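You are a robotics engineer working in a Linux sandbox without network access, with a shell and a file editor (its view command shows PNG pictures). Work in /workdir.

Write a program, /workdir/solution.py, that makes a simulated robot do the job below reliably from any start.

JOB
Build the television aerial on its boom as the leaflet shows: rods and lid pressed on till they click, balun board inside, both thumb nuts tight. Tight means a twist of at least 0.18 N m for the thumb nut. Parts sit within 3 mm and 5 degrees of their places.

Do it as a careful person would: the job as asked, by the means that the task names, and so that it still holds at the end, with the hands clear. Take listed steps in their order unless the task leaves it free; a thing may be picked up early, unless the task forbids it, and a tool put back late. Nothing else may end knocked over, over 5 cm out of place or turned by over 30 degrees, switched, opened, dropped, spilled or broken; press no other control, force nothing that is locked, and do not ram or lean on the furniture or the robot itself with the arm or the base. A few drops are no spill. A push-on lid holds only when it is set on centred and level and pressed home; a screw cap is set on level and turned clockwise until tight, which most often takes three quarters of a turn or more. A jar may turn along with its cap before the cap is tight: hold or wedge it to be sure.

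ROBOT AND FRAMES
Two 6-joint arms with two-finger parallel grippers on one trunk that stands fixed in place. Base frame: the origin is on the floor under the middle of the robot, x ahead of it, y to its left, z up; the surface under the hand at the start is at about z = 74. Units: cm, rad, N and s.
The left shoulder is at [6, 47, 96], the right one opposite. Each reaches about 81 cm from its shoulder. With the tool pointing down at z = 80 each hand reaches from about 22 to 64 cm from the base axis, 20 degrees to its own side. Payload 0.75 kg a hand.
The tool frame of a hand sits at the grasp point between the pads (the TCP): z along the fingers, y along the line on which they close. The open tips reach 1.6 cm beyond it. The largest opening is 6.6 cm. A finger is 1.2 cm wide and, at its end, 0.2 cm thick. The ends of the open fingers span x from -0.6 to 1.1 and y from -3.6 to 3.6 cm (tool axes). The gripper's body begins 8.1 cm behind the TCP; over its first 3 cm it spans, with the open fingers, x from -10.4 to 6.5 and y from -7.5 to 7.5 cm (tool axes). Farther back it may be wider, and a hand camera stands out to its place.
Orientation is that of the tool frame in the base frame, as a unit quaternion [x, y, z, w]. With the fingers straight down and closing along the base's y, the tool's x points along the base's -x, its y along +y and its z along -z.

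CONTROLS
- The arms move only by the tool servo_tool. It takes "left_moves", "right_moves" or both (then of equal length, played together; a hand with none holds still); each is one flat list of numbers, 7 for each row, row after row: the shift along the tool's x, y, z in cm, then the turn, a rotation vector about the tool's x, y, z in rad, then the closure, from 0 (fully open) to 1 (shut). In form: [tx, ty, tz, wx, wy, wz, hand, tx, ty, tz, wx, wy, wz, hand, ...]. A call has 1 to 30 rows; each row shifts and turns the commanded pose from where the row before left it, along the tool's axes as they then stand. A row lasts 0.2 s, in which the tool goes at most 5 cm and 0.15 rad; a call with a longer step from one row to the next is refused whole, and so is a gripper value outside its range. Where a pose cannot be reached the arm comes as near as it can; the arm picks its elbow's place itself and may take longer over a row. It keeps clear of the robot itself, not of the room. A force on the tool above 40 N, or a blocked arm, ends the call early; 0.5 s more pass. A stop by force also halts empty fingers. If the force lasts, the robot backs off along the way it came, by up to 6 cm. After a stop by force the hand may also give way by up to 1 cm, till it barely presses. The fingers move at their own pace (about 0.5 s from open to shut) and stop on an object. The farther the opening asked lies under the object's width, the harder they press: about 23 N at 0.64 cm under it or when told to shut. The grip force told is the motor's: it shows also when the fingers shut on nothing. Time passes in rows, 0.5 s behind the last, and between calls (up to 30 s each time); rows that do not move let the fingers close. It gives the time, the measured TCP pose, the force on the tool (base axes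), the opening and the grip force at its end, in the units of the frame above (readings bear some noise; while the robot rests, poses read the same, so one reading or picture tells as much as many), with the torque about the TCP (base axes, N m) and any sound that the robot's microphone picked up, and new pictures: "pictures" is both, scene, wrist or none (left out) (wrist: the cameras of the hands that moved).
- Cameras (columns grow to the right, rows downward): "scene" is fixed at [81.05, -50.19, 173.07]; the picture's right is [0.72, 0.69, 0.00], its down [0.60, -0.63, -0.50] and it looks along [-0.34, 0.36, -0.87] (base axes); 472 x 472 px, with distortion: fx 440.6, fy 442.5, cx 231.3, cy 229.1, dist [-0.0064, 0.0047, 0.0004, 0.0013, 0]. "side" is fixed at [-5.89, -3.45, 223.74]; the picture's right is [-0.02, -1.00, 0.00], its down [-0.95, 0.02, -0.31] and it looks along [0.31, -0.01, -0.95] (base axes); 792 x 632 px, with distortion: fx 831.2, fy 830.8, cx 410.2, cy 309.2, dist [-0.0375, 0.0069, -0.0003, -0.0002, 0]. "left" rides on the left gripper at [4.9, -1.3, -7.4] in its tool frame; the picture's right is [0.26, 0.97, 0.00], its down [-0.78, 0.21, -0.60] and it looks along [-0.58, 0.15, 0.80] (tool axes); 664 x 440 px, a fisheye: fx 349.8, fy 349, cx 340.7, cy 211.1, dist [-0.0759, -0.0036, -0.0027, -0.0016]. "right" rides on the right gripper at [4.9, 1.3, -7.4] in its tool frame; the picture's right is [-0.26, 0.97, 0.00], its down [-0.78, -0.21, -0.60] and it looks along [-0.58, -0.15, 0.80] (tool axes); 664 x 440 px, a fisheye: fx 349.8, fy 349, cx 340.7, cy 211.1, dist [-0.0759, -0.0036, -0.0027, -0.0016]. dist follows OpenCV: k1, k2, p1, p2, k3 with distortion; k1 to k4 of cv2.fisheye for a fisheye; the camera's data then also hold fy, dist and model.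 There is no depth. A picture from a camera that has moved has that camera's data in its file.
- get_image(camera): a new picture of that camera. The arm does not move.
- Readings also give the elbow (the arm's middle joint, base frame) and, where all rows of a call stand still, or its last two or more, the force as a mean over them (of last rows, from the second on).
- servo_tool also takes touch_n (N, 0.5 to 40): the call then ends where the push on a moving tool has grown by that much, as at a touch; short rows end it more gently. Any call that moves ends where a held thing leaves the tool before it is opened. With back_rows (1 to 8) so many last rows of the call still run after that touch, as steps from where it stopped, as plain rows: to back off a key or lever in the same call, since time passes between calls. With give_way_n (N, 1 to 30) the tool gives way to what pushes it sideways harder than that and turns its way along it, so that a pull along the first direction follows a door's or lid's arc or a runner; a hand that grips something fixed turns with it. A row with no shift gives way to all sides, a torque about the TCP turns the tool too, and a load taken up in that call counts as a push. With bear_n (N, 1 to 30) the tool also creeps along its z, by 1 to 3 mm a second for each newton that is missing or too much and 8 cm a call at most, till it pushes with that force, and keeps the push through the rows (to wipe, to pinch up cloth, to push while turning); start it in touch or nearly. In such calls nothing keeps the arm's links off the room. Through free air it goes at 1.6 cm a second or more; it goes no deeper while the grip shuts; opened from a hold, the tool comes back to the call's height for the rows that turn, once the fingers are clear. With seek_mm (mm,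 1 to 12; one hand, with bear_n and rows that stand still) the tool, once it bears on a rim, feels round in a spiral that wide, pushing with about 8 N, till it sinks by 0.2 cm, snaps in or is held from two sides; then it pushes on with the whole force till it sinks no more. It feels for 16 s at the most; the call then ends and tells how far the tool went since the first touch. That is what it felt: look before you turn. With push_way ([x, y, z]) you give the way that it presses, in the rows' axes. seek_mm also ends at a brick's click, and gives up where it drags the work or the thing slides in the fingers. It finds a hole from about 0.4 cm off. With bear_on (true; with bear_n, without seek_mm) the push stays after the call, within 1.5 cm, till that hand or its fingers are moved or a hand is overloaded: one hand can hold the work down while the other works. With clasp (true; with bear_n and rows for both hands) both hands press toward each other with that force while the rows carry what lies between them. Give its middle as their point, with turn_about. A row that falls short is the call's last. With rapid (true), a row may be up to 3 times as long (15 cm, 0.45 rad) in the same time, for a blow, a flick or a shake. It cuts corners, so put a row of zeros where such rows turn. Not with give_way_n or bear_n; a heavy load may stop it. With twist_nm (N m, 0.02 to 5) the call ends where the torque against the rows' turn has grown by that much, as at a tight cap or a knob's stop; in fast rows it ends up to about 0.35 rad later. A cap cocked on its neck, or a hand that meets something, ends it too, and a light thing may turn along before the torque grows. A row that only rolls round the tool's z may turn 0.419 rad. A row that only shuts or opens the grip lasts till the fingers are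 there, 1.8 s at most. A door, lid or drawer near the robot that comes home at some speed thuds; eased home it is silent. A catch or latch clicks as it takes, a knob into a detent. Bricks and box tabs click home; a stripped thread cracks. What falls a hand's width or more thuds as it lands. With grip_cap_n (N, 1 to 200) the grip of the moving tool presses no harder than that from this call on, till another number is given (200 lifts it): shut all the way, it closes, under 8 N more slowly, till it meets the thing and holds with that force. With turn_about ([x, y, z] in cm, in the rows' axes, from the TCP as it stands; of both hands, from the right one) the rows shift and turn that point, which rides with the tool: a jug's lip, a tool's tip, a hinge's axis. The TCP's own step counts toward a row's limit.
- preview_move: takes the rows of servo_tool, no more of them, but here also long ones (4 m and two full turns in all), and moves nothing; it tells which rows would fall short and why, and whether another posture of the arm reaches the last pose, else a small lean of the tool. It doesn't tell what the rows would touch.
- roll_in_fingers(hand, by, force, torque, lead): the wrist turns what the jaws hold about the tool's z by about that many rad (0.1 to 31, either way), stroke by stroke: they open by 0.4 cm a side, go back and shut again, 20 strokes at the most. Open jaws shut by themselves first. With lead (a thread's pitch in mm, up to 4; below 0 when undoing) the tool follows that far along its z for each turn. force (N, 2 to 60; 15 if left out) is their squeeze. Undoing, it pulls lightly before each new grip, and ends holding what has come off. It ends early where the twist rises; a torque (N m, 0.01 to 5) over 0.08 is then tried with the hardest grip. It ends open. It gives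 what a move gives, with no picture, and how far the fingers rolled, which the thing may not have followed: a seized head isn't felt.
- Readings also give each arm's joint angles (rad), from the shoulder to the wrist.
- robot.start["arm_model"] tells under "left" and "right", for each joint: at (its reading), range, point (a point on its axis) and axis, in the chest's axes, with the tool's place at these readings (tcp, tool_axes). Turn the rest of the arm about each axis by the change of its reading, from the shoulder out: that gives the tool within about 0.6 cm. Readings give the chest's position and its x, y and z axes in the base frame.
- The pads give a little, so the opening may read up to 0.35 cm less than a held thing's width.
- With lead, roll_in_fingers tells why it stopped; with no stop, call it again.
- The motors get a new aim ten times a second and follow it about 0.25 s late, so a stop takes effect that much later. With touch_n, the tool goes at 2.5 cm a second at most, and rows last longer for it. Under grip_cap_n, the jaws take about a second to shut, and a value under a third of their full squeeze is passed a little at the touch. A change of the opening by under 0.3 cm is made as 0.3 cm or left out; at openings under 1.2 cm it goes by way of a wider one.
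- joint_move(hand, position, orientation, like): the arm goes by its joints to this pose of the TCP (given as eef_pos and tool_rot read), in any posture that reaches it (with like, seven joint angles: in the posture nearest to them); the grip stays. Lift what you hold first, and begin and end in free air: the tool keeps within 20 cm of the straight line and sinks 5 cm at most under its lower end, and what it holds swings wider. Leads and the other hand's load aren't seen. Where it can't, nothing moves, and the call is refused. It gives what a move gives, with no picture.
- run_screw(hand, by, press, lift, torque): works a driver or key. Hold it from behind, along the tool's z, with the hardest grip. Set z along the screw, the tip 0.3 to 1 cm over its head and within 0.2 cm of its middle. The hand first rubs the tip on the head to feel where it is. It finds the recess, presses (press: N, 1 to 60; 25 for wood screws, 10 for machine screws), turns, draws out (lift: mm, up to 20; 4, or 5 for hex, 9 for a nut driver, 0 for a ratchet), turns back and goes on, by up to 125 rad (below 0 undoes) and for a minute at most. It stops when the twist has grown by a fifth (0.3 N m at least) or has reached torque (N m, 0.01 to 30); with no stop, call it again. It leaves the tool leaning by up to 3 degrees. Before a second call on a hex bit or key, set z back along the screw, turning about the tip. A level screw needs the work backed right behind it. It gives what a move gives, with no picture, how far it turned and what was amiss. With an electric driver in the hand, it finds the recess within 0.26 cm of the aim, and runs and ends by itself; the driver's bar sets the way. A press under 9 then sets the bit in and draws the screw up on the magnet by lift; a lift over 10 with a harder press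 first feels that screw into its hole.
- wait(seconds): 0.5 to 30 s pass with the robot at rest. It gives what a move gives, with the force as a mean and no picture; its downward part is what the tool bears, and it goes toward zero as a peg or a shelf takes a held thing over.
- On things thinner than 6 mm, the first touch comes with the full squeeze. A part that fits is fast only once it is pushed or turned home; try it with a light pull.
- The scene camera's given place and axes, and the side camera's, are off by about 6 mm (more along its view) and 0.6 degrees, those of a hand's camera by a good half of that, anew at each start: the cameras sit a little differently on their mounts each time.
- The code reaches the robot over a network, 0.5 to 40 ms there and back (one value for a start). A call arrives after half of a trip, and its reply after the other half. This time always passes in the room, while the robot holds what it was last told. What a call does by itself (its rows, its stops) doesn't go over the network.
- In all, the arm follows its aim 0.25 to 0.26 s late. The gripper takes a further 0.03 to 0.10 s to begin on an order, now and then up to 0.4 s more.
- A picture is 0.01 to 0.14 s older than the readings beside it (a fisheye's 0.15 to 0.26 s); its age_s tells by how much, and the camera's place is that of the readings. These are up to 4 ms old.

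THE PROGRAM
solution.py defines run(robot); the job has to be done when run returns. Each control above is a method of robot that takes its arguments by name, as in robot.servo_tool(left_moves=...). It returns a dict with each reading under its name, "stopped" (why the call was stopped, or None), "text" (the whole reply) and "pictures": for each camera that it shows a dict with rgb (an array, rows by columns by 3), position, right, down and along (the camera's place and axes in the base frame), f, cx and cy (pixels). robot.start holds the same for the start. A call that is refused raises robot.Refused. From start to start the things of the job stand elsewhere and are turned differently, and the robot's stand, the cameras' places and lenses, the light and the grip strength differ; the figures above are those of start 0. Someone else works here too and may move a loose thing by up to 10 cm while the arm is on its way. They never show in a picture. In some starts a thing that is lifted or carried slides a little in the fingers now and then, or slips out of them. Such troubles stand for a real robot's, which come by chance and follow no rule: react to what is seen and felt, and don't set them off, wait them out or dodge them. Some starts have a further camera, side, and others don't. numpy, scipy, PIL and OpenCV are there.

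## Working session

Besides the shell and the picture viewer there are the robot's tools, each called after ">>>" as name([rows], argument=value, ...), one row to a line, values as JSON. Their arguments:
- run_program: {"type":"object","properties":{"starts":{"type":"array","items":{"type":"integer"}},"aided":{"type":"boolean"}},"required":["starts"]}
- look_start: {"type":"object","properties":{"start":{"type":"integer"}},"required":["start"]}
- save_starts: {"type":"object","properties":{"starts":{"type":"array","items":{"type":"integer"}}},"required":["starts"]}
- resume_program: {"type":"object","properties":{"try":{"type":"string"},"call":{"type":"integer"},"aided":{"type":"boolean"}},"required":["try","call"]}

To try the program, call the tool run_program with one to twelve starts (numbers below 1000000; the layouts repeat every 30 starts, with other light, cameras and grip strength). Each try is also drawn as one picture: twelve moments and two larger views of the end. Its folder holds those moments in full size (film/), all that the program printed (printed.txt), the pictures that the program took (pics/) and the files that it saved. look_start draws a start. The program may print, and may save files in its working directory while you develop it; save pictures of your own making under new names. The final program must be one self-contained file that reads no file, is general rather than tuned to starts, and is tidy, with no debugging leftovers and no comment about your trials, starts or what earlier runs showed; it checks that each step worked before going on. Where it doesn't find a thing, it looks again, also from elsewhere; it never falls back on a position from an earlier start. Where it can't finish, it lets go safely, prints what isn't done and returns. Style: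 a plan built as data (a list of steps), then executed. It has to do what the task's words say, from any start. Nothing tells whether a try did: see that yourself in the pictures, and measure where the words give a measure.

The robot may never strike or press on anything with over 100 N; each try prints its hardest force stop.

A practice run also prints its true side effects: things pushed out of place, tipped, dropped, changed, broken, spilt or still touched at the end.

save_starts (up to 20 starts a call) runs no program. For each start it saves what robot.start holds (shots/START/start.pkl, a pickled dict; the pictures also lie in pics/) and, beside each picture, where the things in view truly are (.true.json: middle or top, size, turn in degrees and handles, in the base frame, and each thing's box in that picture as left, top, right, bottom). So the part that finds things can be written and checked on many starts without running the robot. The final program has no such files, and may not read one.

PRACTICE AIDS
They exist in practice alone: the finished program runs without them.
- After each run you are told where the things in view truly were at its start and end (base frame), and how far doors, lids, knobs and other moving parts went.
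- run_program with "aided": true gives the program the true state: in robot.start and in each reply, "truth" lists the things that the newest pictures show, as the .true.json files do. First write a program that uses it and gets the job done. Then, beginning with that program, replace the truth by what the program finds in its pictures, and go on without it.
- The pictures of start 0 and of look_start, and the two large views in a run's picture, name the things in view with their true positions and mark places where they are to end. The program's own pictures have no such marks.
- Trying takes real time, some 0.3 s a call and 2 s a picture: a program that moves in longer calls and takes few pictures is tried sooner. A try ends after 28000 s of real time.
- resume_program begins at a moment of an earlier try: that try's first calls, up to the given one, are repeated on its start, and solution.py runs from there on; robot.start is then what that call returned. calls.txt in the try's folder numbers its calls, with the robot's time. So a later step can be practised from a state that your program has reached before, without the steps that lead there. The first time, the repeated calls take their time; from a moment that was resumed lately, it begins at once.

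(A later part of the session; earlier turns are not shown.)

```bash
cd /workdir && cat src/c_things.py; cat dev/harness.py dev/lib.py dev/main.py
```

```text
# -------------------------------------------------------------------- things
# Each part is drawn as it stands on the boom: x along the boom, z up, its lowest point at z = 0.

BOARD_TOP, BOARD_SIZE, BOARD_THICK = 74.8, np.array([90.0, 34.0]), 0.8
BOOM_TOP, FOOT = 8.7, ((-20, 17), (-4, 4), (0, 0.95))
HOLES = -25.55 + 4.6 * np.arange(8)
STUDS = (17.0, 25.7)
OPENING = 6.6
LEAFLET_WIDTH, LEAFLET_SLOPE = 42.3, np.array([0, 15.0, 26.0])


def sides(a, b):
    """The limits from a to b, and their mirror image."""
    return [(a, b), (-b, -a)]


def board_shape():
    return Shape([box(*BOARD_SIZE, (-BOARD_THICK, 0), 'blue', 1.5)])


def border_shape():
    """Bands on either side of the board's edge, by which it is first found in a picture."""
    (x, y), z = BOARD_SIZE / 2, (-0.1, 0)
    return Shape([strip for a, b, colour in ((-2.5, 0, 'blue'), (0, 2.5, 'unblue')) for strip in
                  [box(2 * x, s, z, colour, 1.2) for s in sides(y + a, y + b)]
                  + [box(s, 2 * y - 5, z, colour, 1.2) for s in sides(x + a, x + b)]])


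def boom_shape():
    tube = (BOOM_TOP - 1.5, BOOM_TOP)
    return Shape([box(54.55, 1.5, tube, 'metal', 0.6), box(*FOOT, 'grey', 0.9)]
                 + [box(x, 1.5, tube, 'black', 0.4) for x in sides(27.275, 27.6)]
                 + [box((x - 1, x + 1), 1.45, (FOOT[2][1], tube[0]), 'black', 0.6) for x in (-13.9, 9.9)]
                 + [bore((x, 0, BOOM_TOP), 0.26) for x in HOLES]
                 + [cylinder((x, 0, BOOM_TOP), (x, 0, 10.5), 0.25, 'metal', 0.25) for x in STUDS])


def leaflet_shape():
    """The leaflet with its prop and a little room around them; the origin is the middle of its lower edge."""
    side = [-0.6 * Y, LEAFLET_SLOPE + [0, -0.3, 0.6], LEAFLET_SLOPE + Y, (LEAFLET_SLOPE[1] + 2) * Y]
    return Shape([solid([p + s * (LEAFLET_WIDTH / 2 + 0.8) * X for p in side for s in (-1, 1)], 'grey', 1.0)])


def rod_shape(length, colour):
    leg = (1.3, 0), (1.3, 1.4), (0.8, 1.4), (0.8, 0.2), (1.0, 0)
    return Shape([box(1.8, 2.57, (1.4, 3.1), colour), cylinder((0, -length / 2, 2.3), (0, length / 2, 2.3), 0.4, 'metal'),
                  cylinder(0.9 * Z, 1.4 * Z, 0.22, colour, sides=8)]
                 + [solid([(x, s * y, z) for x in (-0.9, 0.9) for y, z in leg], colour) for s in (-1, 1)])


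def nut_shape():
    return Shape([cylinder((0, 0, 1.68), (0, 0, 3.4), 1.28, 'red', 0.3, 24),
                  cylinder((0, 0, 0), (0, 0, 1.68), 0.9, 'red', 0.3, 20), bore((0, 0, 0), 0.28, -Z)])


def balun_shape():
    return Shape([box(3.5, 4.3, (0, 0.18), 'green'), box(2.0, 2.6, (0.18, 2.2), 'tin')])


def walls(outer, inner, z, colour):
    (x, y), (u, v) = outer, inner
    return [box(s, 2 * y, z, colour) for s in sides(u, x)] + [box(2 * u, s, z, colour) for s in sides(v, y)]


def lid_shape():
    return Shape([box(5.0, 5.8, (2.3, 2.6), 'yellow')] + walls((2.5, 2.9), (2.33, 2.73), (0, 2.3), 'yellow'))


def dipole_shape():
    floor, ledge, top = 1.7, 2.12, 2.8
    pieces = [box(5.0, 5.8, (1.3, floor), 'grey'), box((2.5, 5.7), 2.6, (1.3, 1.8), 'grey'), bore((4.5, 0, 1.8), 0.33)]
    pieces += [box((-2.5, 5.7), y, (0, 1.3), 'grey') for y in sides(0.8, 1.3)]
    for outer, z in (((2.5, 2.9), (floor, ledge)), ((2.165, 2.565), (ledge, top))):
        pieces += walls(outer, (1.87, 2.285), z, 'grey')
    for s in (-1, 1):
        bend = [(1.43 * np.cos(t), s * (9.6 + 1.43 * np.sin(t)), 1.7) for t in np.linspace(0, np.pi, 6)]
        loop = [(1.43, s * 2.9, 1.7)] + bend + [(-1.43, s * 2.9, 1.7)]
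        pieces += [cylinder(a, b, 0.28, 'metal', 0.5, 12) for a, b in zip(loop, loop[1:])]
    return Shape(pieces)


def reflector_shape():
    return Shape([box(1.7, 2.5, (5.3, 10.9), 'black', 0.3), box((0.85, 5.3), 2.5, (5.3, 5.92), 'black', 0.3),
                  bore((4.3, 0, 5.92), 0.33)]
                 + [box(3.0, y, (0, 5.3), 'black', 0.3) for y in sides(0.85, 1.25)]
                 + [cylinder((0, s * 1.25, z), (0, s * 12, z), 0.4, 'metal', 0.6)
                    for s in (-1, 1) for z in (0.95, 3.0, 7.0, 9.7)])


def finger_blades(width):
    tip = [(x, y, 1.6) for x in (-0.14, 0.86) for y in (0.015, 0.17)]
    root = [(x, y, -4.0) for x, y in ((-2.05, 0.52), (1.92, 0.6), (1.98, 2.58), (-2.05, 2.0))]
    return [solid((np.array(tip + root) + width / 2 * Y) * [1, s, 1], 'grey', 0.3) for s in (-1, 1)]


def finger_roots(width):
    side = (-2.1, -3.8), (1.95, -3.75), (2.5, -4.3), (2.85, -5.0), (2.85, -5.8), (2.2, -6.6), (2.0, -8.2), (-2.9, -8.2), (-2.9, -6)
    corners = np.array([(x, y + width / 2, z) for x, z in side for y in (0.55, 2.95)])
    return [solid(corners * [1, s, 1], 'grey', 1.0) for s in (-1, 1)]


@functools.cache
def hand_solid(width):
    """The fingers, the rail, the bracket on one side of it, the camera on the other, and the wrist."""
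    bracket = (-9.8, -9.3), (-12.1, -12.5), (-8.1, -14.7), (-3.5, -14), (-3.5, -9.3)
    camera = (6.5, 1.3, -8.1), (5.6, 2.6, -7.1), (2, 2.6, -7.1), (2, 2.8, -10.8), (6.5, 2.8, -10.8)
    return Solid(finger_blades(width) + finger_roots(width)
                 + [box((-2.7, 2.4), 15.2, (-10.6, -7.8), 'grey'), cylinder(-9 * Z, -23 * Z, 4.4, 'grey', sides=8),
                    solid([(x, y, z) for x, z in bracket for y in (-2.5, 2.5)], 'grey'),
                    solid([(x, s * y, z) for x, y, z in camera for s in (-1, 1)], 'grey')])


# A pinch: the point between the fingers, their closing line, the width there, how far the tips reach past the point,
# a penalty, the most lean at which the part may be fitted from this hold (None: only carried), and the tips' middle.
# A grasp: the tool's pose in the part's frame; where the fingers come askew, they turn the part by skew as they shut.
FINGERTIP, MAKESHIFT = np.array([0.36, 0, 1.6]), 3
Pinch = namedtuple('Pinch', 'point line width past penalty lean tip', defaults=[None, FINGERTIP])
Grasp = namedtuple('Grasp', 'T width opening penalty lean skew', defaults=[0])


class Kind:
    """A sort of part: its shape, how often it looks the same in a turn, the heights over its seat at which it may catch
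    on the way down, which way is down as it commonly lies and as it may lie after a fall, and how it can be held."""

    def __init__(self, name, shape, folds, gates, downs, odd_downs, pinches):
        self.name, self.shape, self.folds, self.gates, self.pinches = name, shape, folds, gates, pinches
        self.rests, self.common = [self.resting(unit(down)) for down in downs + odd_downs], len(downs)

    def resting(self, down):
        T = turn(unit(np.cross(down, -Z) + 1e-9 * Y), angle(down, -Z))
        x, y, _ = carry(T, self.shape.middle)
        return shifted(T, [-x, -y, -carry(T, self.shape.corners)[:, 2].min()])

    def attitudes(self, rest, step):
        """The rest at all headings that look different, so many degrees apart."""
        return turn(Z, np.arange(0, 360 / (self.folds if abs(rest[2, 2]) > 0.99 else 1), step) * DEG) @ rest

    def look_alikes(self, T, gaze):
        """Where a part that seems to lie at T may lie instead: on any of its rests, square to T and on the same line of sight."""
        along, heart = T[:3, 1 if abs(T[2, 1]) < 0.7 else 0], self.shape.middle * Z
        poses = turn(Z, np.arctan2(along[1], along[0])) @ np.concatenate([self.attitudes(rest, 90) for rest in self.rests])
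        poses = poses[(np.abs(poses[:, :3, 1] @ T[:3, 1]) > 0.7) | (self.shape.radius < 5)]
        seen, hearts = carry(T, heart), carry(poses, heart)
        hearts_seen = seen + np.outer(hearts[:, 2] + ground(seen) - seen[2], gaze / gaze[2])
        return shifted(poses, (hearts_seen - hearts) * [1, 1, 0])

    def lies_oddly(self, T):
        return np.argmin([angle(T[2, :3], rest[2, :3]) for rest in self.rests]) >= self.common

    def twin(self, T, like):
        """Of the poses in which the part looks as at T, the one that is turned least from like."""
        twins = T @ turn(Z, np.arange(0, 360, 1 if self.folds > 2 else 360 / self.folds) * DEG)
        return twins[gap(like, twins)[1].argmin()]

    def cores(self):
        """For each rest, points just under the faces that show from above, as many of each colour, and their colours."""
        shape, cores = self.shape, []
        for T in self.rests:
            up = T[2, :3]
            shown = shape.area * np.maximum(shape.normal @ up + 0.4, 0) * (shape.face_colour != COLOURS.index('hole'))
            shown *= ~shape.hides(shape.centre + 200 * up, shape.face + 0.1 * shape.normal)
            area = np.cumsum(shown / (np.bincount(shape.face_colour, shown)[shape.face_colour] + 0.5))
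            i = np.searchsorted(area, (np.arange(60) + 0.5) / 60 * area[-1])
            cores.append((shape.face[i] - 0.1 * shape.normal[i], shape.face_colour[i]))
        return cores

    def grasps(self):
        """The tool's poses in the part's frame, from all round each pinch, that leave the rest of the part free."""
        found = {}
        for point, line, width, past, penalty, lean, tip in self.pinches:
            opening = min(OPENING, round(width + (1.4 if width > 1 else 0.9), 1))
            base = frame(point, line, Z if abs(line[1]) > 0.9 else Y)
            for T in base @ turn(Y, np.arange(0, 360, 10) * DEG):
                for T in T @ turn(Z, [0, np.pi]) @ pose(past * Z - tip):
                    points = carry(inv(T), self.shape.cloud)
                    proud = points[np.abs(points[:, 1]) > width / 2 + 0.05]
                    if min(hand_solid(opening).clearance(points), hand_solid(width).clearance(proud)) > 0.19:
                        for twin in turn(Z, np.arange(self.folds) * 2 * np.pi / self.folds) @ T:
                            found.setdefault(tuple(twin.round(3).ravel()), Grasp(twin, width, opening, penalty, lean))
        return list(found.values())


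def rod_kind(name, length, colour):
    return Kind(name, rod_shape(length, colour), 2, [1.3, 0.68], [-Z, X, Z], [],
                [Pinch((0, 0, 2.35), X, 1.8, 0.5, 0, 42), Pinch((0, 0, 1.1), Y, 2.6, 0.35, 0),
                 Pinch((0, 0, 1.1), Y, 2.6, 0.15, 1), Pinch((0.55, 0, 0.9), Y, 2.6, 0.3, 1)]
                + [Pinch((0, y, 2.3), rot(roll * DEG * Y) @ X, 0.8, past, y + abs(np.sin(2 * roll * DEG)) + 8 * (0.45 - past))
                   for y in (3.0, 4.5, length / 2 - 1.1) for roll in range(0, 180, 15) for past in (0.45, 0.28)])


SHORT_ROD, LONG_ROD = rod_kind('short rod', 12.5, 'orange'), rod_kind('long rod', 14.8, 'black')
NUT = Kind('thumb nut', nut_shape(), 12, [1.2], [-Z, X, Z], [],
           [Pinch((0, 0, 2.5), Y, 2.56, 0.7, 0, 1, 1.6 * Z), Pinch((0, 0, 2.5), Y, 2.56, 0.45, 0.2),
            Pinch((0, 0, 2.5), Y, 2.56, 0.25, 2.5), Pinch((0, 0, 1.7), Z, 3.4, 0.45, MAKESHIFT)])
LID = Kind('lid', lid_shape(), 2, [0.6], [-Z], [Z, X, Y],
           [Pinch((0, 0, 1.7), Y, 5.8, 0.6, 1, 22), Pinch((0, 0, 1.7), X, 5.0, 0.6, 0),
            Pinch((0, 0, 1.3), Y, 5.8, 0.4, 2.5), Pinch((0, 0, 1.3), X, 5.0, 0.4, 1.5)]
           + [Pinch((x, y, 1.3), Z, 2.6, 0.7, MAKESHIFT) for x, y in ((2.35, 0), (0, 2.75))])
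BALUN = Kind('balun board', balun_shape(), 2, [0.95], [-Z, Z, (2.02, 0, 0.75), (0, 2.02, 0.85)], [],
             [Pinch((0, 0, 1.55), X, 2.0, 0.4, 0, 22), Pinch((0, 0, 1.55), Y, 2.6, 0.4, 0, 22),
              Pinch((0, 0, 0.1), X, 3.5, 0.5, 2), Pinch((0, 0, 0.1), Y, 4.3, 0.5, 2), Pinch((0, 0, 1.1), Z, 2.2, 0.2, MAKESHIFT)])
DIPOLE = Kind('dipole', dipole_shape(), 1, [1.7], [-Z], [Z, -X],
              [Pinch((4.2, 0, 1.1), Y, 2.6, 0.5, 0, 32)] + [Pinch((0, y, 1.7), X, 5.0, 0.3, 1.5) for y in (-2.35, 2.35)]
              + [Pinch((0, y, 1.7), X, 3.42, 0.45, 2 + abs(y) / 2) for y in (-8.5, -5.5, 5.5, 8.5)])
REFLECTOR = Kind('reflector', reflector_shape(), 1, [5.3, 1.8], [-Z], [(-5.6, 0, 0.65), (5.3, 0, -3.8), (4.98, 0, 4.45)],
                 [Pinch((0, 0, 9.9), X, 1.7, 0.7, 0, 22), Pinch((0, 0, 8.35), Y, 2.5, 0.3, 2), Pinch((0, 0, 4.6), Y, 2.5, 0.3, 2)]
                 + [Pinch((0, y, z), Z, width, 0.45, 2 + abs(y) / 3) for y in (-7, -3, 3, 7) for z, width in ((1.975, 2.85), (8.35, 3.5))])
KINDS = [REFLECTOR, DIPOLE, LID, BALUN, NUT, SHORT_ROD, LONG_ROD]
BOARD, BORDER, BOOM, LEAFLET = board_shape(), border_shape(), boom_shape(), leaflet_shape()
ROBOT_BODY = Solid([box((-40, 17.5), 160, (60, 83.3), 'grey')] + [box((-8, 20), y, (83, 89), 'grey') for y in sides(37, 57)])


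# ---- development harness
import pickle, time, io, os, traceback
np.set_printoptions(suppress=True, linewidth=200, precision=2)
class Rec:
    """robot proxy that logs every call"""
    def __init__(s, robot):
        s._r = robot; s.start = robot.start; s.Refused = robot.Refused; s.log = [dict(call='start', args={}, r=robot.start, notes=[])]; s.offset = 0; s.states = {}; s.limit = 2600
    def __getattr__(s, name):
        f = getattr(s._r, name)
        def g(**kw):
            if s.log[-1]['r'].get('t', 0) > s.limit: raise SystemExit('time cap')
            t = time.time(); r = f(**kw); s.log.append(dict(call=name, args=kw, r=r, notes=[], real=time.time() - t)); return r
        return g
    @property
    def n(s): return s.offset + len(s.log) - 1
    def note(s, **kw): s.log[-1]['notes'].append(kw)
    def say(s, *a): s.note(say=' '.join(str(x) for x in a))
    def save(s):
        L = []
        for e in s.log:
            r = dict(e['r']); 
            if r.get('pictures'): r['pictures'] = {k: dict(p, rgb=cv2.imencode('.png', p['rgb'])[1]) for k, p in r['pictures'].items()}
            L.append(dict(e, r=r))
        pickle.dump(L, open('log.pkl', 'wb')); pickle.dump(s.states, open('states.pkl', 'wb'))
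        with open('trace.txt', 'w') as f:
            for i, e in enumerate(s.log):
                r = e['r']
                if r.get('stopped'): f.write('%d %.0f STOP %s\n' % (i + s.offset, r.get('t', 0), r['stopped']))
                for k in r:
                    if 'sound' in k or 'hear' in k: f.write('%d %.0f SOUND %s %s\n' % (i + s.offset, r.get('t', 0), k, r[k]))
                for n in e['notes']:
                    if 'say' in n: f.write('%d %.0f %s\n' % (i + s.offset, r.get('t', 0), n['say']))
REC = None
KIND = {k.name: k for k in KINDS}
def snapshot(b):
    return pickle.loads(pickle.dumps(dict(arms=[{k: v for k, v in a.__dict__.items() if k not in ('robot', 'reply')} for a in b.arms], board=b.bench.board, leaflet=b.bench.fixtures[1][1],
        parts=[dict(p.__dict__, kind=p.kind.name) for p in b.bench.parts], active=b.active and b.arms.index(b.active),
        held=b.held and b.bench.parts.index(b.held), hold=b.hold, taken_at=b.taken_at)))
def make_bench(board, leaflet=None):
    b = Bench.__new__(Bench); leaflet = board @ pose([0, 22, -.8]) if leaflet is None else leaflet
    b.board, b.parts, b.certainty, b.fixtures, b.sky = board, [], 1, [(BOOM, board), (LEAFLET, leaflet)], Space(raised(board, 12.5), [(LEAFLET, raised(leaflet, 8))])
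    return b
def restore(robot, s):
    b = Builder.__new__(Builder); b.robot, b.plan, b.shunned = robot, PLAN, []
    b.wanted = {kind: sum(len(step.seats) for step in PLAN if step.kind is kind) for kind in KINDS}
    b.arms = []
    for d in s['arms']:
        a = Arm.__new__(Arm); a.__dict__.update(pickle.loads(pickle.dumps(d))); a.robot, a.reply = robot, getattr(robot, 'start', None); b.arms.append(a)
    b.bench = make_bench(s['board'], s.get('leaflet'))
    for d in s['parts']:
        p = Part(KIND[d['kind']], d['T']); p.__dict__.update(dict(d, kind=p.kind)); b.bench.parts.append(p)
    b.active = None if s['active'] is None else b.arms[s['active']]
    b.held = None if s['held'] is None else b.bench.parts[s['held']]; b.hold = s['hold']; b.taken_at = s.get('taken_at')
    return b
def hook(cls, name, before=None, after=None):
    static = isinstance(cls.__dict__[name], staticmethod); f = getattr(cls, name)
    def g(*a, **kw):
        c = before(*a, **kw) if before and REC else None
        r = f(*a, **kw)
        if after and REC: after(r, c, *a, **kw)
        return r
    setattr(cls, name, staticmethod(g) if static else g)
def mm(d): return '[%s|%s]' % (' '.join('%.1f' % (10 * x) for x in d[:3]), ' '.join('%.1f' % (x / DEG) for x in d[3:]))
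def lean(T): return int(angle(T[:3, 2], -Z) / DEG)
def keep(b, **kw): REC.states[REC.n] = dict(snapshot(b), **kw)
def _pick(b, part, hop): REC.say('PICK', part.kind.name, hop.arm.side, 'at', part.T[:2, 3].round(), 'lean', lean(part.T @ hop.grasp.T), lean(hop.target @ hop.grasp.T), 'w', hop.grasp.width, 'to', hop.target[:3, 3].round())
def _reg(r, c, bench, arm, view, others=(), seed=0):
    if others: REC.note(view=arm.side, camera=view.camera, things=[(p.kind.name, p.T) for p in bench.parts], board=bench.board, leaflet=bench.fixtures[1][1], seat=arm.seat, q=view.q); d = log6(inv(c) @ view.camera); (norm(d[:3]) > .3 or norm(d[3:]) > .6 * DEG) and REC.say('  reg', int(r), mm(d))
def _exact(r, c, bench, part, view):
    f = refine(part.kind, part.T, [view], bench.board, bench.things(part)); REC.note(part=(part.kind.name, part.T)); REC.say('  exact', r, mm(log6(inv(c) @ part.T)), 'sup %.2f fill %.2f n %d' % (f.support, f.fill, f.edges))
def _hold(r, c, bench, arm, view, kind, hold):
    REC.note(hold=(kind.name, hold if r is None else r.T), hold0=hold); REC.say('  hold', None if r is None else mm(log6(inv(pose(FINGERTIP)) @ r.T @ inv(hold) @ pose(FINGERTIP))) + ' sup %.2f fill %.2f n %d' % (r.support, r.fill, r.edges), 'w', arm.width)
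def _settle(r, c, arm, T, *a, **k): REC.note(settle=(REC.n - c, log6(inv(T) @ arm.tool)))
hook(Builder, 'pick', _pick); hook(Builder, 'advance', lambda b, step: keep(b, at='advance'))
hook(Builder, 'check_hold', lambda b, arm: keep(b, at='hold'))
hook(Bench, 'register', lambda bench, arm, view, *a, **k: arm.camera_at(view.q), _reg)
hook(Bench, 'place_exactly', lambda bench, part, view: part.T, _exact); hook(Bench, 'find_hold', None, _hold)
hook(Arm, 'settle', lambda *a, **k: REC.n, _settle)
hook(Bench, 'take_stock', None, lambda r, c, bench, *a, **k: REC.say('stock', len(bench.parts)))
hook(Bench, 'calibrate', None, lambda r, c, bench, arm, views: REC.say('calibrated', arm.side, int(r), len(views), arm.error[:3], arm.error[ZEROS] / DEG))
def _where(b, arm, seat): return mm(log6(inv(seat) @ arm.tool @ b.hold))
hook(Builder, 'pass_gate', lambda *a: REC.n, lambda r, c, b, arm, T, seat, gate: REC.say('gate' if r else 'CAUGHT', REC.n - c, _where(b, arm, seat), arm.force))
hook(Builder, 'lean_on', None, lambda r, c, b, arm, seat, force: REC.say('press', force, _where(b, arm, seat), arm.reply[arm.side + '_mean force']))
hook(Bench, 'find_on_seat', None, lambda r, c, bench, part, view, seat: REC.say('FITTED', mm(log6(inv(seat) @ r.T)), np.round(r[1:], 2)))
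hook(Space, 'sweep', None, lambda r, c, *a: REC.say('sweep', np.round(r, 1)))
hook(Builder, 'spin_down', None, lambda r, c, b, arm, begin, stroke, idle: REC.say('stroke stop', r, '%.0f' % (len(idle) * stroke), arm.twist.round(2)))
def _tight(r, c, b, arm, begin, stroke, idle):
    REC.say('twists', r, '%.2f' % idle, np.round([abs(np.dot(e['r'][arm.side + '_wrist_torque'], arm.read_pose(e['r'])[:3, 2])) - idle for e in REC.log[c:]][-8:], 2))
hook(Builder, 'tighten', lambda *a: len(REC.log), _tight)
_print = print
def print(*a):
    REC.say(*a) if REC else _print(*a)
def harness(robot, main, resume=None):
    global REC
    REC = Rec(robot)
    try:
        if resume:
            REC.offset = resume[1]; main(restore(REC, pickle.load(open('/workdir/runs/%s/states.pkl' % resume[0], 'rb'))[resume[1]]))
        else: main(REC)
    except BaseException: REC.say(traceback.format_exc()); _print(traceback.format_exc()[-600:])
    finally: REC.save()
import sys,glob,json; sys.path.append('/workdir')
for _f in sorted(glob.glob(__import__('os').environ.get('SRC','/workdir/src')+'/*.py'))+['/workdir/dev/harness.py']: exec(compile(open(_f).read(),_f,'exec'))
from mont import mont
def loadlog(run):
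    L=pickle.load(open((glob.glob('/workdir/runs/%s/log.pkl'%run) or glob.glob('/workdir/runs/%s*/log.pkl'%run))[0],'rb'))
    for e in L:
        for p in (e['r'].get('pictures') or {}).values():
            if p['rgb'].ndim<3: p['rgb']=cv2.imdecode(p['rgb'],1)
    return L
def loadstart(k): return pickle.load(open('/workdir/shots/%d/start.pkl'%k,'rb'))
def truth(k):
    T={}
    for c in('scene','side','left','right'):
        for t in json.load(open('/workdir/shots/%d/pics/000_%s.true.json'%(k%30,c)))['things']: T[json.dumps({a:b for a,b in t.items() if 'box' not in a},sort_keys=True)]=t
    return list(T.values())
def big(rgb,s=2,g=0.75): return cv2.resize((255*(rgb[:,:,::-1]/255.)**g).astype(np.uint8),None,fx=s,fy=s,interpolation=cv2.INTER_CUBIC)
def dots(im,uv,s,col=(0,255,0),r=6):
    for u in (np.asarray(uv)+0.5)*s-0.5:
        if np.abs(u).max()<5000: cv2.circle(im,(int(round(u[0]*8)),int(round(u[1]*8))),r,col,-1,cv2.LINE_AA,3)
    return im
def commands(L):
    """per entry: side, q before, q after, command before, command after, rows"""
    K={s:Kinematics(L[0]['r'],s) for s in('left','right')}; C={s:K[s].read_pose(L[0]['r']) for s in K}; Q={s:K[s].inverse(C[s]) for s in K}; out=[]
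    for i,e in enumerate(L):
        for s in K:
            c0=K[s].inverse(C[s]); n=0
            if e['call']=='joint_move' and e['args']['hand']==s: C[s]=pose(e['args']['position'],Rotation.from_quat(e['args']['orientation']).as_matrix()); n=-1
            elif s+'_moves' in e['args']:
                for r in np.reshape(e['args'][s+'_moves'],(-1,7)): C[s]=C[s]@exp6(r[:6]); n+=1
            if n:
                q=K[s].inverse(K[s].read_pose(e['r'])); out.append(dict(i=i,side=s,q0=Q[s],q=q,c0=c0,c=K[s].inverse(C[s]),n=n,F=e['r'][s+'_ft_force'],M=e['r'][s+'_wrist_torque'],K=K[s])); Q[s]=q
    return out
def logviews(L):
    out=[]
    for p,e in zip(L,L[1:]):
        for n in e['notes']:
            if 'view' in n:
                s=n['view']; v=View(e['r']['pictures'][s]); v.side=s; v.width=p['r'][s+'_width']; v.reply=p['r']; v.wild=n.get('wild'); out.append(v)
    return out
def overlay(v,things,s=1.0,g=0.7,col=(0,255,0),im=None,camera=None):
    if im is None: im=big(v.rgb,s,g)
    cam=Belief(v.camera if camera is None else camera); S=[Sight(v,cam,sh,Belief(T)) for sh,T in things]
    for x in S: dots(im,edge_points(x,S)[3],s,col)
    return im
def shown(e,s=1.0,g=0.75,crop=None,things=True):
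    """overlay of what the program believed in a logged picture"""
    N={}
    for n in e['notes']: N.update(n)
    side=N.get('view') or list(e['r']['pictures'])[0]; v=View(e['r']['pictures'][side]); im=big(v.rgb,s,g)
    if 'camera' in N and things:
        th=[(BOARD,N['board']),(BOOM,N['board'])]+[(KIND[k].shape,T) for k,T in N['things'] if not('hold' in N and norm(T[:3,3]-N['camera'][:3,3])<14 and k==N['hold'][0] and T[2,3]>76.3)]
        overlay(v,th,s,im=im,camera=N['camera'])
        if 'part' in N: overlay(v,[(KIND[N['part'][0]].shape,N['part'][1])],s,col=(0,255,255),im=im,camera=N['camera'])
        if 'hold' in N: overlay(v,[(KIND[N['hold'][0]].shape,N['hold'][1])],s,col=(255,0,255),im=im,camera=N['seat'])
    if crop: im=im[int(crop[1]*s):int(crop[3]*s),int(crop[0]*s):int(crop[2]*s)]
    return im
_run = run
def run(robot): harness(robot, _run)
```

```bash
cd /workdir && cat src/f_arm.py; cat runs/025_start30/trace.txt | head -60; cat dev/top.py
```

```text
# ---------------------------------------------------------------------- arms

UPPER_ARM, FOREARM, HAND_LENGTH = np.array([6.0, 0, 30]), 30.0, 19.97
JOINT_LOW = np.array([-2.0, -1.5, 0.5, -2.9, 0.25, -2.95])
JOINT_HIGH = np.array([2.0, 1.2, 2.9, 2.9, 2.12, 2.95])

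# An arm's errors: its stand (shift, turn), its joints' zeros, their give under load, its camera's seat,
# and a rest at the tool that only holds near the present posture.
STAND, ZEROS, GIVE, SEAT, DRIFT = (slice(6 * k, 6 * k + 6) for k in range(5))
ERROR_SPREAD = np.r_[1.5, 1.5, 0.7, np.r_[0.5, 0.5, 1.0, 1.5, 1.5, 1.5, 4, 4, 4, 0, 0.1, 0.2, 0.6, 0.6, 0] * DEG,
                     0.2, 0.2, 0.4, np.full(3, 0.25 * DEG), np.full(3, 0.09), np.full(3, 0.18 * DEG)]
# A joint rests off its command by its sag (rad for each N m) and by friction against the way that it came (rad, and
# more for each N m); a joint that has been moved scatters about that place.
SAG, FRICTION = 1e-3 * np.array([0, 3.05, 3.0, 10, 11, 0]), 1e-3 * np.array([4.4, 0.5, 6, 1.5, 1.5, 3])
BINDING, SCATTER = 1e-3 * np.array([0, 1.7, 0, 0, 0, 0]), 1e-3 * np.array([1.3, 2, 2, 0, 0, 0])
COMPLIANCE = 1e-3 * np.array([3.5, 3.8, 3.5, 11, 11.5, 0])
LEVERS = np.array([50.0, 50, 35, 20, 20, 10])
FULL_SPEED = 4.4


def postures_between(a, b, step):
    """From after a up to b, so that the hand goes about so many cm from one to the next."""
    return np.linspace(a, b, int(norm((b - a) * LEVERS) / step) + 2)[1:]


class Kinematics:
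    """An arm's joints and poses, as it reads them and as they truly are."""

    def __init__(self, start, side):
        self.side, self.sign = side, -1 if side == 'left' else 1
        self.shoulder = np.add(start['chest position'], start['arm_model'][side]['point'][1])
        self.mount = inv(self.read_pose(start)) @ camera_pose(start['pictures'][side])
        self.error, self.doubt = np.zeros(len(ERROR_SPREAD)), np.diag(ERROR_SPREAD ** 2)

    def read_pose(self, reply):
        return pose(reply[self.side + '_eef_pos'], Rotation.from_quat(reply[self.side + '_tool_rot']).as_matrix())

    def links(self, q):
        """The frames after each joint; the last one lies at the grasp point."""
        q = np.moveaxis(q, -1, 0)
        moves = [(self.shoulder, self.sign * Z), (0 * Z, Y), (UPPER_ARM, Y), (FOREARM * Z, self.sign * Z),
                 (0 * Z, Y), (HAND_LENGTH * Z, self.sign * Z)]
        return list(itertools.accumulate((shifted(turn(axis, a), p) for (p, axis), a in zip(moves, q)), np.matmul))

    def forward(self, q):
        return self.links(q)[-1]

    def inverse(self, T):
        """The joints for a pose, elbow up; NaN where it lies out of reach."""
        wrist = T[..., :3, 3] - HAND_LENGTH * T[..., :3, 2] - self.shoulder
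        heading, out, up = np.arctan2(wrist[..., 1], wrist[..., 0]), norm(wrist[..., :2]), wrist[..., 2]
        length, crook, far = norm(UPPER_ARM), np.arctan2(UPPER_ARM[0], UPPER_ARM[2]), norm(wrist)
        cosine = (length ** 2 + far ** 2 - FOREARM ** 2) / (2 * length * far)
        upper = np.arctan2(out, up) - np.arccos(np.minimum(cosine, 1))
        fore = np.arctan2(out - length * np.sin(upper), up - length * np.cos(upper))
        M = (turn(Y, -fore) @ turn(Z, -heading) @ T)[..., :3, :3]
        q = np.stack([self.sign * heading, upper - crook, fore - upper + crook,
                      self.sign * np.arctan2(M[..., 1, 2], M[..., 0, 2]), np.arccos(np.clip(M[..., 2, 2], -1, 1)),
                      self.sign * np.arctan2(M[..., 2, 1], -M[..., 2, 0])], axis=-1)
        return np.where(cosine[..., None] > 1, np.nan, q)

    @staticmethod
    def loads(q):
        """Roughly, the torque of the arm's own weight on each joint (N m)."""
        _, upper, elbow, roll, pitch, _ = np.moveaxis(q, -1, 0)
        out, up = np.sin(upper + elbow), np.cos(upper + elbow)
        at_elbow = 3.4 * out + 0.66 * (out * np.cos(pitch) + up * np.sin(pitch) * np.cos(roll))
        at_roll = -0.66 * out * np.sin(pitch) * np.sin(roll)
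        at_pitch = 0.66 * (up * np.sin(pitch) + out * np.cos(pitch) * np.cos(roll))
        return np.stack([0 * out, at_elbow + 6.2 * np.sin(upper + 0.2), at_elbow, at_roll, at_pitch, 0 * out], axis=-1)

    def stand(self, error):
        return pose(self.shoulder) @ exp6(error[..., STAND]) @ pose(-self.shoulder)

    def tool_at(self, q, error=None):
        """Where the tool truly is when the joints read q."""
        e = self.error if error is None else error
        return self.stand(e) @ self.forward(q + e[..., ZEROS] + e[..., GIVE] * self.loads(q)) @ exp6(e[..., DRIFT])

    def camera_at(self, q, error=None):
        e = self.error if error is None else error
        return self.tool_at(q, e) @ self.mount @ exp6(e[..., SEAT])

    def joints_for(self, T):
        """The readings at which the tool truly is at T; NaN where that is beyond a joint's range."""
        true = self.inverse(inv(self.stand(self.error)) @ T @ inv(exp6(self.error[DRIFT])))
        q = true - self.error[ZEROS]
        q = q - self.error[GIVE] * self.loads(q)
        fits = ((q > JOINT_LOW) & (q < JOINT_HIGH)).all(-1, keepdims=True)
        return np.where(fits, q, np.nan)

    def camera_slope(self, q):
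        """How the camera's pose changes with each of the errors."""
        nudged = self.camera_at(q, self.error + 1e-4 * np.eye(len(self.error)))
        return log6(inv(self.camera_at(q)) @ nudged).T / 1e-4

    def learn(self, slope, expected, seen, left):
        """Kalman step: a pose with this slope and expected covariance was seen off by so much, with what is left."""
        gain = self.doubt @ slope.T @ np.linalg.inv(expected)
        self.error = self.error + gain @ seen
        self.doubt = self.doubt - gain @ (expected - left) @ gain.T

    def forget(self, travel):
        """Lets the local rest fade as the arm moves on."""
        keep = np.ones(len(self.error))
        keep[DRIFT] = np.exp(-0.1 - travel / 25)
        self.error = self.error * keep
        self.doubt = self.doubt * np.outer(keep, keep) + np.diag((1 - keep ** 2) * ERROR_SPREAD ** 2)

    @property
    def seat(self):
        """The camera's pose in the tool's frame."""
        return self.mount @ exp6(self.error[SEAT])


class Arm(Kinematics):
    """Moves an arm whose joints trail their command by friction."""

    def __init__(self, robot, side):
        super().__init__(robot.start, side)
        self.robot, self.closure, self.bias, self.in_step, self.clicked = robot, 0.0, np.zeros(6), False, False
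        self.take(robot.start)
        self.command = self.q.copy()

    def take(self, reply):
        def own(name):
            return np.array(reply[f'{self.side}_{name}'])

        self.q = 0.6 * np.delete(own('joint angles'), 2) + 0.4 * self.inverse(self.read_pose(reply))
        self.reply, self.width, self.force, self.torque = reply, own('width'), own('ft_force'), own('wrist_torque')
        self.twist = abs(self.torque @ self.read_pose(reply)[:3, 2])
        self.clicked |= any(sound in str(reply.get('heard')) for sound in ('snap', 'click'))
        return reply

    @property
    def tool(self):
        return self.tool_at(self.q)

    def trail(self, q, way):
        """How far the joints rest from their command after moving this way."""
        loads = self.loads(q)
        return SAG * loads - way * (FRICTION + BINDING * np.abs(loads)) + self.bias

    def lose_step(self):
        """Notes that the robot has moved the command on its own."""
        self.command, self.in_step = self.q - self.trail(self.q, 0), False

    def reset_command(self, command):
        """Sets the command anew, to a posture close by; that also clears the drift that rows of steps leave in it."""
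        T = self.forward(command)
        try:
            reply = self.robot.joint_move(hand=self.side, position=T[:3, 3].tolist(), like=np.insert(self.q, 2, 0).tolist(),
                                          orientation=Rotation.from_matrix(T[:3, :3]).as_quat().tolist())
        except self.robot.Refused:
            return self.play([command])
        self.command, self.in_step = command, True
        if self.take(reply)['stopped']:
            self.lose_step()
        return self.in_step

    def regain_step(self):
        """Where the command is not known, sets it to where the arm rests; the hand must be in free air."""
        if not self.in_step:
            self.reset_command(self.q - self.trail(self.q, 0))

    def servo(self, steps, **options):
        rows = np.column_stack([steps, np.full(len(steps), self.closure)])
        return self.take(self.robot.servo_tool(**{self.side + '_moves': rows.ravel().tolist()}, **options))

    def stand_still(self, rows=1, **options):
        return self.servo(np.zeros((rows, 6)), **options)

    def set_opening(self, width, **options):
        self.closure = float(np.clip(1 - width / OPENING, 0, 1))
        return self.stand_still(**options)

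    def roll(self, by, pace=0.4, **options):
        """Turns the last joint alone, about the tool's z; False where a stop came first."""
        rows = int(abs(by) / pace) + 1
        if self.servo(np.tile(np.r_[0, 0, 0, Z * by / rows], (rows, 1)), **options)['stopped']:
            self.lose_step()
            return False
        self.command = self.command + np.r_[0, 0, 0, Z * by * self.sign]
        return True

    def play(self, commands, **options):
        """Sends the command through these postures, in steps no longer than a row may be."""
        knots = np.vstack([self.command, commands])
        far, turned = gap(self.forward(knots[:-1]), self.forward(knots[1:]))
        parts = np.maximum(np.ceil(np.maximum(far / 4.85, turned / 0.143)), 1).astype(int)
        poses = self.forward(np.vstack([knots[:1]] + [np.linspace(a, b, n + 1)[1:] for a, b, n in zip(knots, knots[1:], parts)]))
        steps = log6(inv(poses[:-1]) @ poses[1:])
        for first in range(0, len(steps), 30):
            reply = self.servo(steps[first:first + 30], **options)
            if reply['stopped'] or 'out of reach' in reply['text']:
                self.lose_step()
                return False
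        self.command = knots[-1]
        return True

    def follow(self, postures, speed=FULL_SPEED, slack=0.03, **options):
        """Goes through the postures, easing in and out, with the command ahead of each joint by its friction.

        The speed, in cm a row, is a number or a function of the postures. The waist is left at ease, so that it does not
        creep, where it would move the hand by less than the slack."""
        knots = np.vstack([self.q, postures])
        fine = np.vstack([knots[:1]] + [postures_between(a, b, 2.5) for a, b in zip(knots, knots[1:])])
        far, turned = gap(self.forward(fine[:-1]), self.forward(fine[1:]))
        if callable(speed):
            gone = np.cumsum(far + 10 * turned)
            speed = (speed(fine[1:]) + 0.5 * np.abs(gone - gone[:, None])).min(1)
        along = np.r_[0, np.cumsum(np.maximum(far / speed, turned / np.minimum(speed / 15, 0.13)) + 1e-9)]
        rows = np.arange(int(np.ceil(along[-1] + (2 if along[-1] > 1 else 0))))
        pace = np.minimum(np.minimum((rows + 1) / 2, (rows[::-1] + 0.5) / 2), 1)
        path = np.column_stack([np.interp(np.cumsum(pace) / pace.sum() * along[-1], along, joint) for joint in fine.T])
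        driven, way, commands = np.ptp(knots, axis=0) * LEVERS > np.r_[slack, np.full(5, 0.03)], np.zeros(6), []
        for a, b in zip(np.vstack([self.q, path]), path):
            way = np.where(driven & (np.abs(b - a) > 1e-6), np.sign(b - a), way)
            commands.append(np.where(way, b - self.trail(b, way), np.r_[self.q[0], self.command[1:]]))
        travel = norm(np.ptp(knots, axis=0) * LEVERS)
        self.forget(travel)
        self.bias = self.bias * np.exp(-travel / 30)
        return self.play(commands, **options)

    def line(self, T, speed=1.2, **options):
        """Takes the tool straight to T."""
        steps = max(1, int(gap(self.tool, T)[0] / 1.5))
        postures = self.joints_for(blend(self.tool, T, np.arange(1, steps + 1) / steps))
        return not np.isnan(postures).any() and self.follow(postures, speed, **options)

    def press(self, T, force, point, rows=2):
        """Leans on the work with this force, straight down at a point of the tool, which is at T."""
        goal = self.joints_for(T)
        heights = carry(self.forward(goal + 1e-4 * np.eye(7, 6)), point)[:, 2]
        levers = (heights[:6] - heights[6]) / 1e-4 / 100
        sinking = self.joints_for(raised(T, -0.1)) - goal
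        way = np.sign(sinking) * (np.abs(sinking) * LEVERS > 0.03)
        command = goal - self.trail(goal, way) - COMPLIANCE * levers * force
        return not np.isnan(command).any() and self.play(np.vstack([np.linspace(self.command, command, rows + 1)[1:], command, command]))

    def settle(self, T, within=0.12, tries=3, point=FINGERTIP, upright=1.0):
        """Nudges as few of the heavy joints as will do, till a point of the tool rests where it would with the tool at T.

        An error in height counts by the weight upright."""
        def miss(q):
            tool = self.tool_at(q)
            return np.concatenate([(carry(tool, point) - carry(T, point)) * [1, 1, upright],
                                   9 * rotvec(tool[..., :3, :3] @ T[:3, :3].T)], axis=-1)

        for _ in range(tries):
            off, options = miss(self.q), []
            if norm(off) < within:
                break
            for heavy in itertools.product([0, 1], repeat=3):
                slope = (miss(self.q + 1e-4 * np.diag(heavy + (1, 1, 1))) - off).T / 1e-4
                nudge = -np.linalg.solve(slope.T @ slope + np.eye(6), slope.T @ off)
                options.append((np.sum((off + slope @ nudge) ** 2) + np.sum((slope * SCATTER) ** 2), nudge))
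            nudge = min(options, key=lambda option: option[0])[1]
            goal, way = self.q + nudge, np.sign(nudge) * (np.abs(nudge) > 5e-4)
            if not self.reset_command(goal - self.trail(goal, way)):
                return False
            self.bias = self.bias + 0.25 * np.clip(self.q - goal, -0.008, 0.008)
        return norm(miss(self.q)) < 4 * within
18 39 calibrated left 1640 6 [-1.92 -1.35  0.16] [ 0.16  0.45 -0.27 -0.64 -2.37  6.22]
33 78 calibrated right 1257 6 [-1.3  -0.97  0.02] [ 1.52  0.21 -0.04 -6.96 -0.3  -2.68]
34 85 stock 14
34 85 PICK long rod left at [58. 15.] lean 30 30 w 2.6 to [41. 35. 76.]
36 90   exact True [0.0 -1.0 -0.2|0.9 1.1 -0.9] sup 0.87 fill 0.87 n 178
47 112   hold [-2.0 0.2 -0.2|-0.7 -0.9 1.7] sup 0.77 fill 0.81 n 156 w 2.52
50 116 PICK long rod right at [58. -5.] lean 10 9 w 0.8 to [ 40. -42.  76.]
53 130   exact True [6.1 -6.2 -1.1|0.1 0.4 -1.3] sup 0.85 fill 0.98 n 86
53 130 press on the four short rods: the long rod lies differently
53 130 PICK short rod right at [ 33. -28.] lean 40 49 w 2.6 to [38.  0. 75.]
55 156   exact True [2.7 0.2 0.8|-0.0 -4.4 -0.4] sup 0.92 fill 0.91 n 125
62 170   hold [-0.7 -0.1 -0.2|0.2 0.4 -0.0] sup 0.91 fill 0.95 n 105 w 2.52
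65 174 PICK short rod left at [37.  0.] lean 9 9 w 1.8 to [45. 17. 82.]
68 185   exact True [-1.8 1.4 0.0|1.6 -1.4 0.1] sup 0.59 fill 0.98 n 121
75 201   hold [-0.0 0.2 0.4|-1.1 1.7 -0.4] sup 0.96 fill 0.95 n 134 w 1.71
79 206 gate 4 [0.0 0.5 9.7|-0.0 -0.1 -0.0] [0.9 0.6 0.8]
81 209 gate 2 [0.1 0.5 2.5|-0.1 0.1 -0.0] [-0.5  0.1  1.3]
82 210 press 6 [0.0 0.5 1.4|0.0 0.1 -0.0] [0.16, 0.23, 7.36]
83 212 SOUND heard snap
83 212 press 14 [-0.6 0.2 0.7|0.0 0.2 -0.1] [-0.32, 1.72, 17.69]
87 217 FITTED [-0.6 0.2 0.1|0.1 0.7 -0.2] [  0.97 128.03   0.95]
87 217 PICK short rod right at [31. -9.] lean 39 49 w 2.6 to [38.  0. 75.]
90 228   exact True [1.1 -0.5 -2.2|-0.2 0.6 -0.1] sup 0.89 fill 0.81 n 131
95 242   hold [-0.1 -0.0 1.1|0.2 0.2 -0.3] sup 0.89 fill 0.95 n 105 w 2.52
98 247 PICK short rod left at [38.  0.] lean 9 9 w 1.8 to [45. 22. 82.]
101 258   exact True [-0.5 0.2 0.9|1.0 -0.1 1.7] sup 0.66 fill 0.93 n 121
110 273   hold [-0.2 0.1 5.4|-0.5 0.4 0.1] sup 0.93 fill 0.94 n 131 w 1.71
114 278 gate 4 [1.3 -0.2 9.4|0.2 -0.1 0.0] [ 1.1 -1.1  1.2]
117 282 gate 3 [0.1 -0.5 1.6|-0.1 0.1 0.0] [0.1 1.  2.2]
118 283 press 6 [0.1 -0.4 1.5|-0.1 0.1 0.0] [-0.22, 0.39, 8.43]
119 285 SOUND heard snap
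119 285 press 14 [-0.5 0.4 0.4|0.0 0.1 0.1] [0.91, 0.33, 17.14]
123 291 FITTED [-0.2 0.2 0.2|0.0 0.8 0.2] [  0.95 129.42   0.95]
123 291 PICK short rod right at [ 34. -47.] lean 0 0 w 2.6 to [38. -6. 76.]
126 298   exact False [0.0 0.0 0.0|0.0 0.0 0.0] sup 0.05 fill 0.02 n 162
126 298 press on the four short rods: the short rod is not where it lay
130 309 stock 14
130 309 PICK short rod left at [32.  7.] lean 15 9 w 2.6 to [35. 16. 76.]
133 324   exact True [2.5 -0.1 0.5|0.0 -7.7 -1.2] sup 0.94 fill 0.96 n 153
141 341   hold [-0.3 0.2 -0.7|-0.0 -1.3 -0.1] sup 0.92 fill 0.91 n 194 w 2.52
145 347 PICK short rod left at [35. 16.] lean 40 49 w 2.6 to [36.  3. 75.]
148 358   exact True [0.3 0.6 0.5|1.0 0.2 0.4] sup 0.95 fill 0.87 n 129
155 373   hold [0.4 -0.0 0.5|0.0 0.1 -0.2] sup 0.86 fill 0.90 n 116 w 2.52
159 379 PICK short rod left at [36.  4.] lean 0 0 w 1.8 to [45. 12. 82.]
161 386   exact True [-1.0 -1.0 0.6|0.6 -0.1 1.1] sup 0.67 fill 0.88 n 119
168 401   hold [-0.6 -0.0 1.2|-0.3 0.8 1.2] sup 0.88 fill 0.95 n 134 w 1.71
172 410 gate 4 [0.1 -0.3 9.1|0.1 -0.2 -0.2] [ 1.8 -0.6 -1.3]
174 412 gate 2 [0.1 -0.3 1.9|0.1 -0.1 -0.2] [-1.4  0.2  2.9]
175 414 press 6 [0.1 -0.2 1.8|0.0 -0.0 -0.0] [-0.39, 0.54, 8.64]
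176 416 SOUND heard snap
176 416 press 14 [-0.5 -0.4 0.8|-0.1 0.2 -0.0] [-3.12, 2.57, 16.81]
180 420 FITTED [-0.7 0.1 0.1|0.1 1.0 0.4] [  0.91 130.16   0.96]
180 420 PICK short rod right at [ 36. -40.] lean 0 0 w 0.8 to [ 36. -43.  76.]
183 431   exact True [-0.3 -0.0 0.3|0.2 0.8 0.0] sup 0.88 fill 0.92 n 131
190 445   hold [1.0 -0.3 0.4|-0.3 0.5 -0.2] sup 0.85 fill 0.87 n 151 w 0.66
194 451 PICK short rod right at [ 36. -43.] lean 40 49 w 2.6 to [36.  3. 75.]
196 459   exact True [-1.3 -0.4 0.5|-0.1 0.5 0.1] sup 0.93 fill 0.95 n 133
204 475   hold [-0.0 -0.1 1.1|0.4 0.2 -0.3] sup 0.90 fill 0.93 n 103 w 2.52
207 480 PICK short rod left at [36.  3.] lean 0 0 w 1.8 to [45.  8. 82.]
210 491   exact True [-1.8 0.4 -1.0|0.1 0.2 0.5] sup 0.89 fill 0.93 n 116
# top view of a snapshot: top.py /tmp/stuckK.pkl ...
__name__='x'; exec(open('/workdir/dev/plantest.py').read())
COL={'short rod':(0,140,255),'long rod':(0,0,0),'thumb nut':(0,0,255),'lid':(0,220,220),'balun board':(0,160,0),'dipole':(130,130,130),'reflector':(90,0,90)}
def top(s,S=8):
    im=np.full((60*S,120*S,3),255,np.uint8); px=lambda p:np.stack([(60-p[...,1])*S,(78-p[...,0])*S],-1).astype(np.int32)
    def draw(shape,T,col):
        for pc in shape.pieces: cv2.fillConvexPoly(im,cv2.convexHull(px(carry(T,pc.corners))),col)
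    draw(BOARD,s['board'],(255,220,200)); draw(BOOM,s['board'],(190,190,190))
    for i,p in enumerate(s['parts']):
        draw(KIND[p['kind']].shape,p['T'],COL[p['kind']])
        if not p['fitted']: cv2.putText(im,'%d %s'%(i,'U' if p['T'][2,2]>.7 else 'D' if p['T'][2,2]<-.7 else 'S'),tuple(px(p['T'][:3,3])+10),0,.5,(200,0,0),1)
    for y in(47,-47):
        for r in(59.9,): cv2.circle(im,tuple(px(np.array([6,y]))),int(r*S),(0,200,0),1)
    return im
if 'top.py' in sys.argv[0]: cv2.imwrite('/workdir/pics/m.png',np.vstack([top(pickle.load(open(f,'rb'))) for f in sys.argv[1:]]))
```

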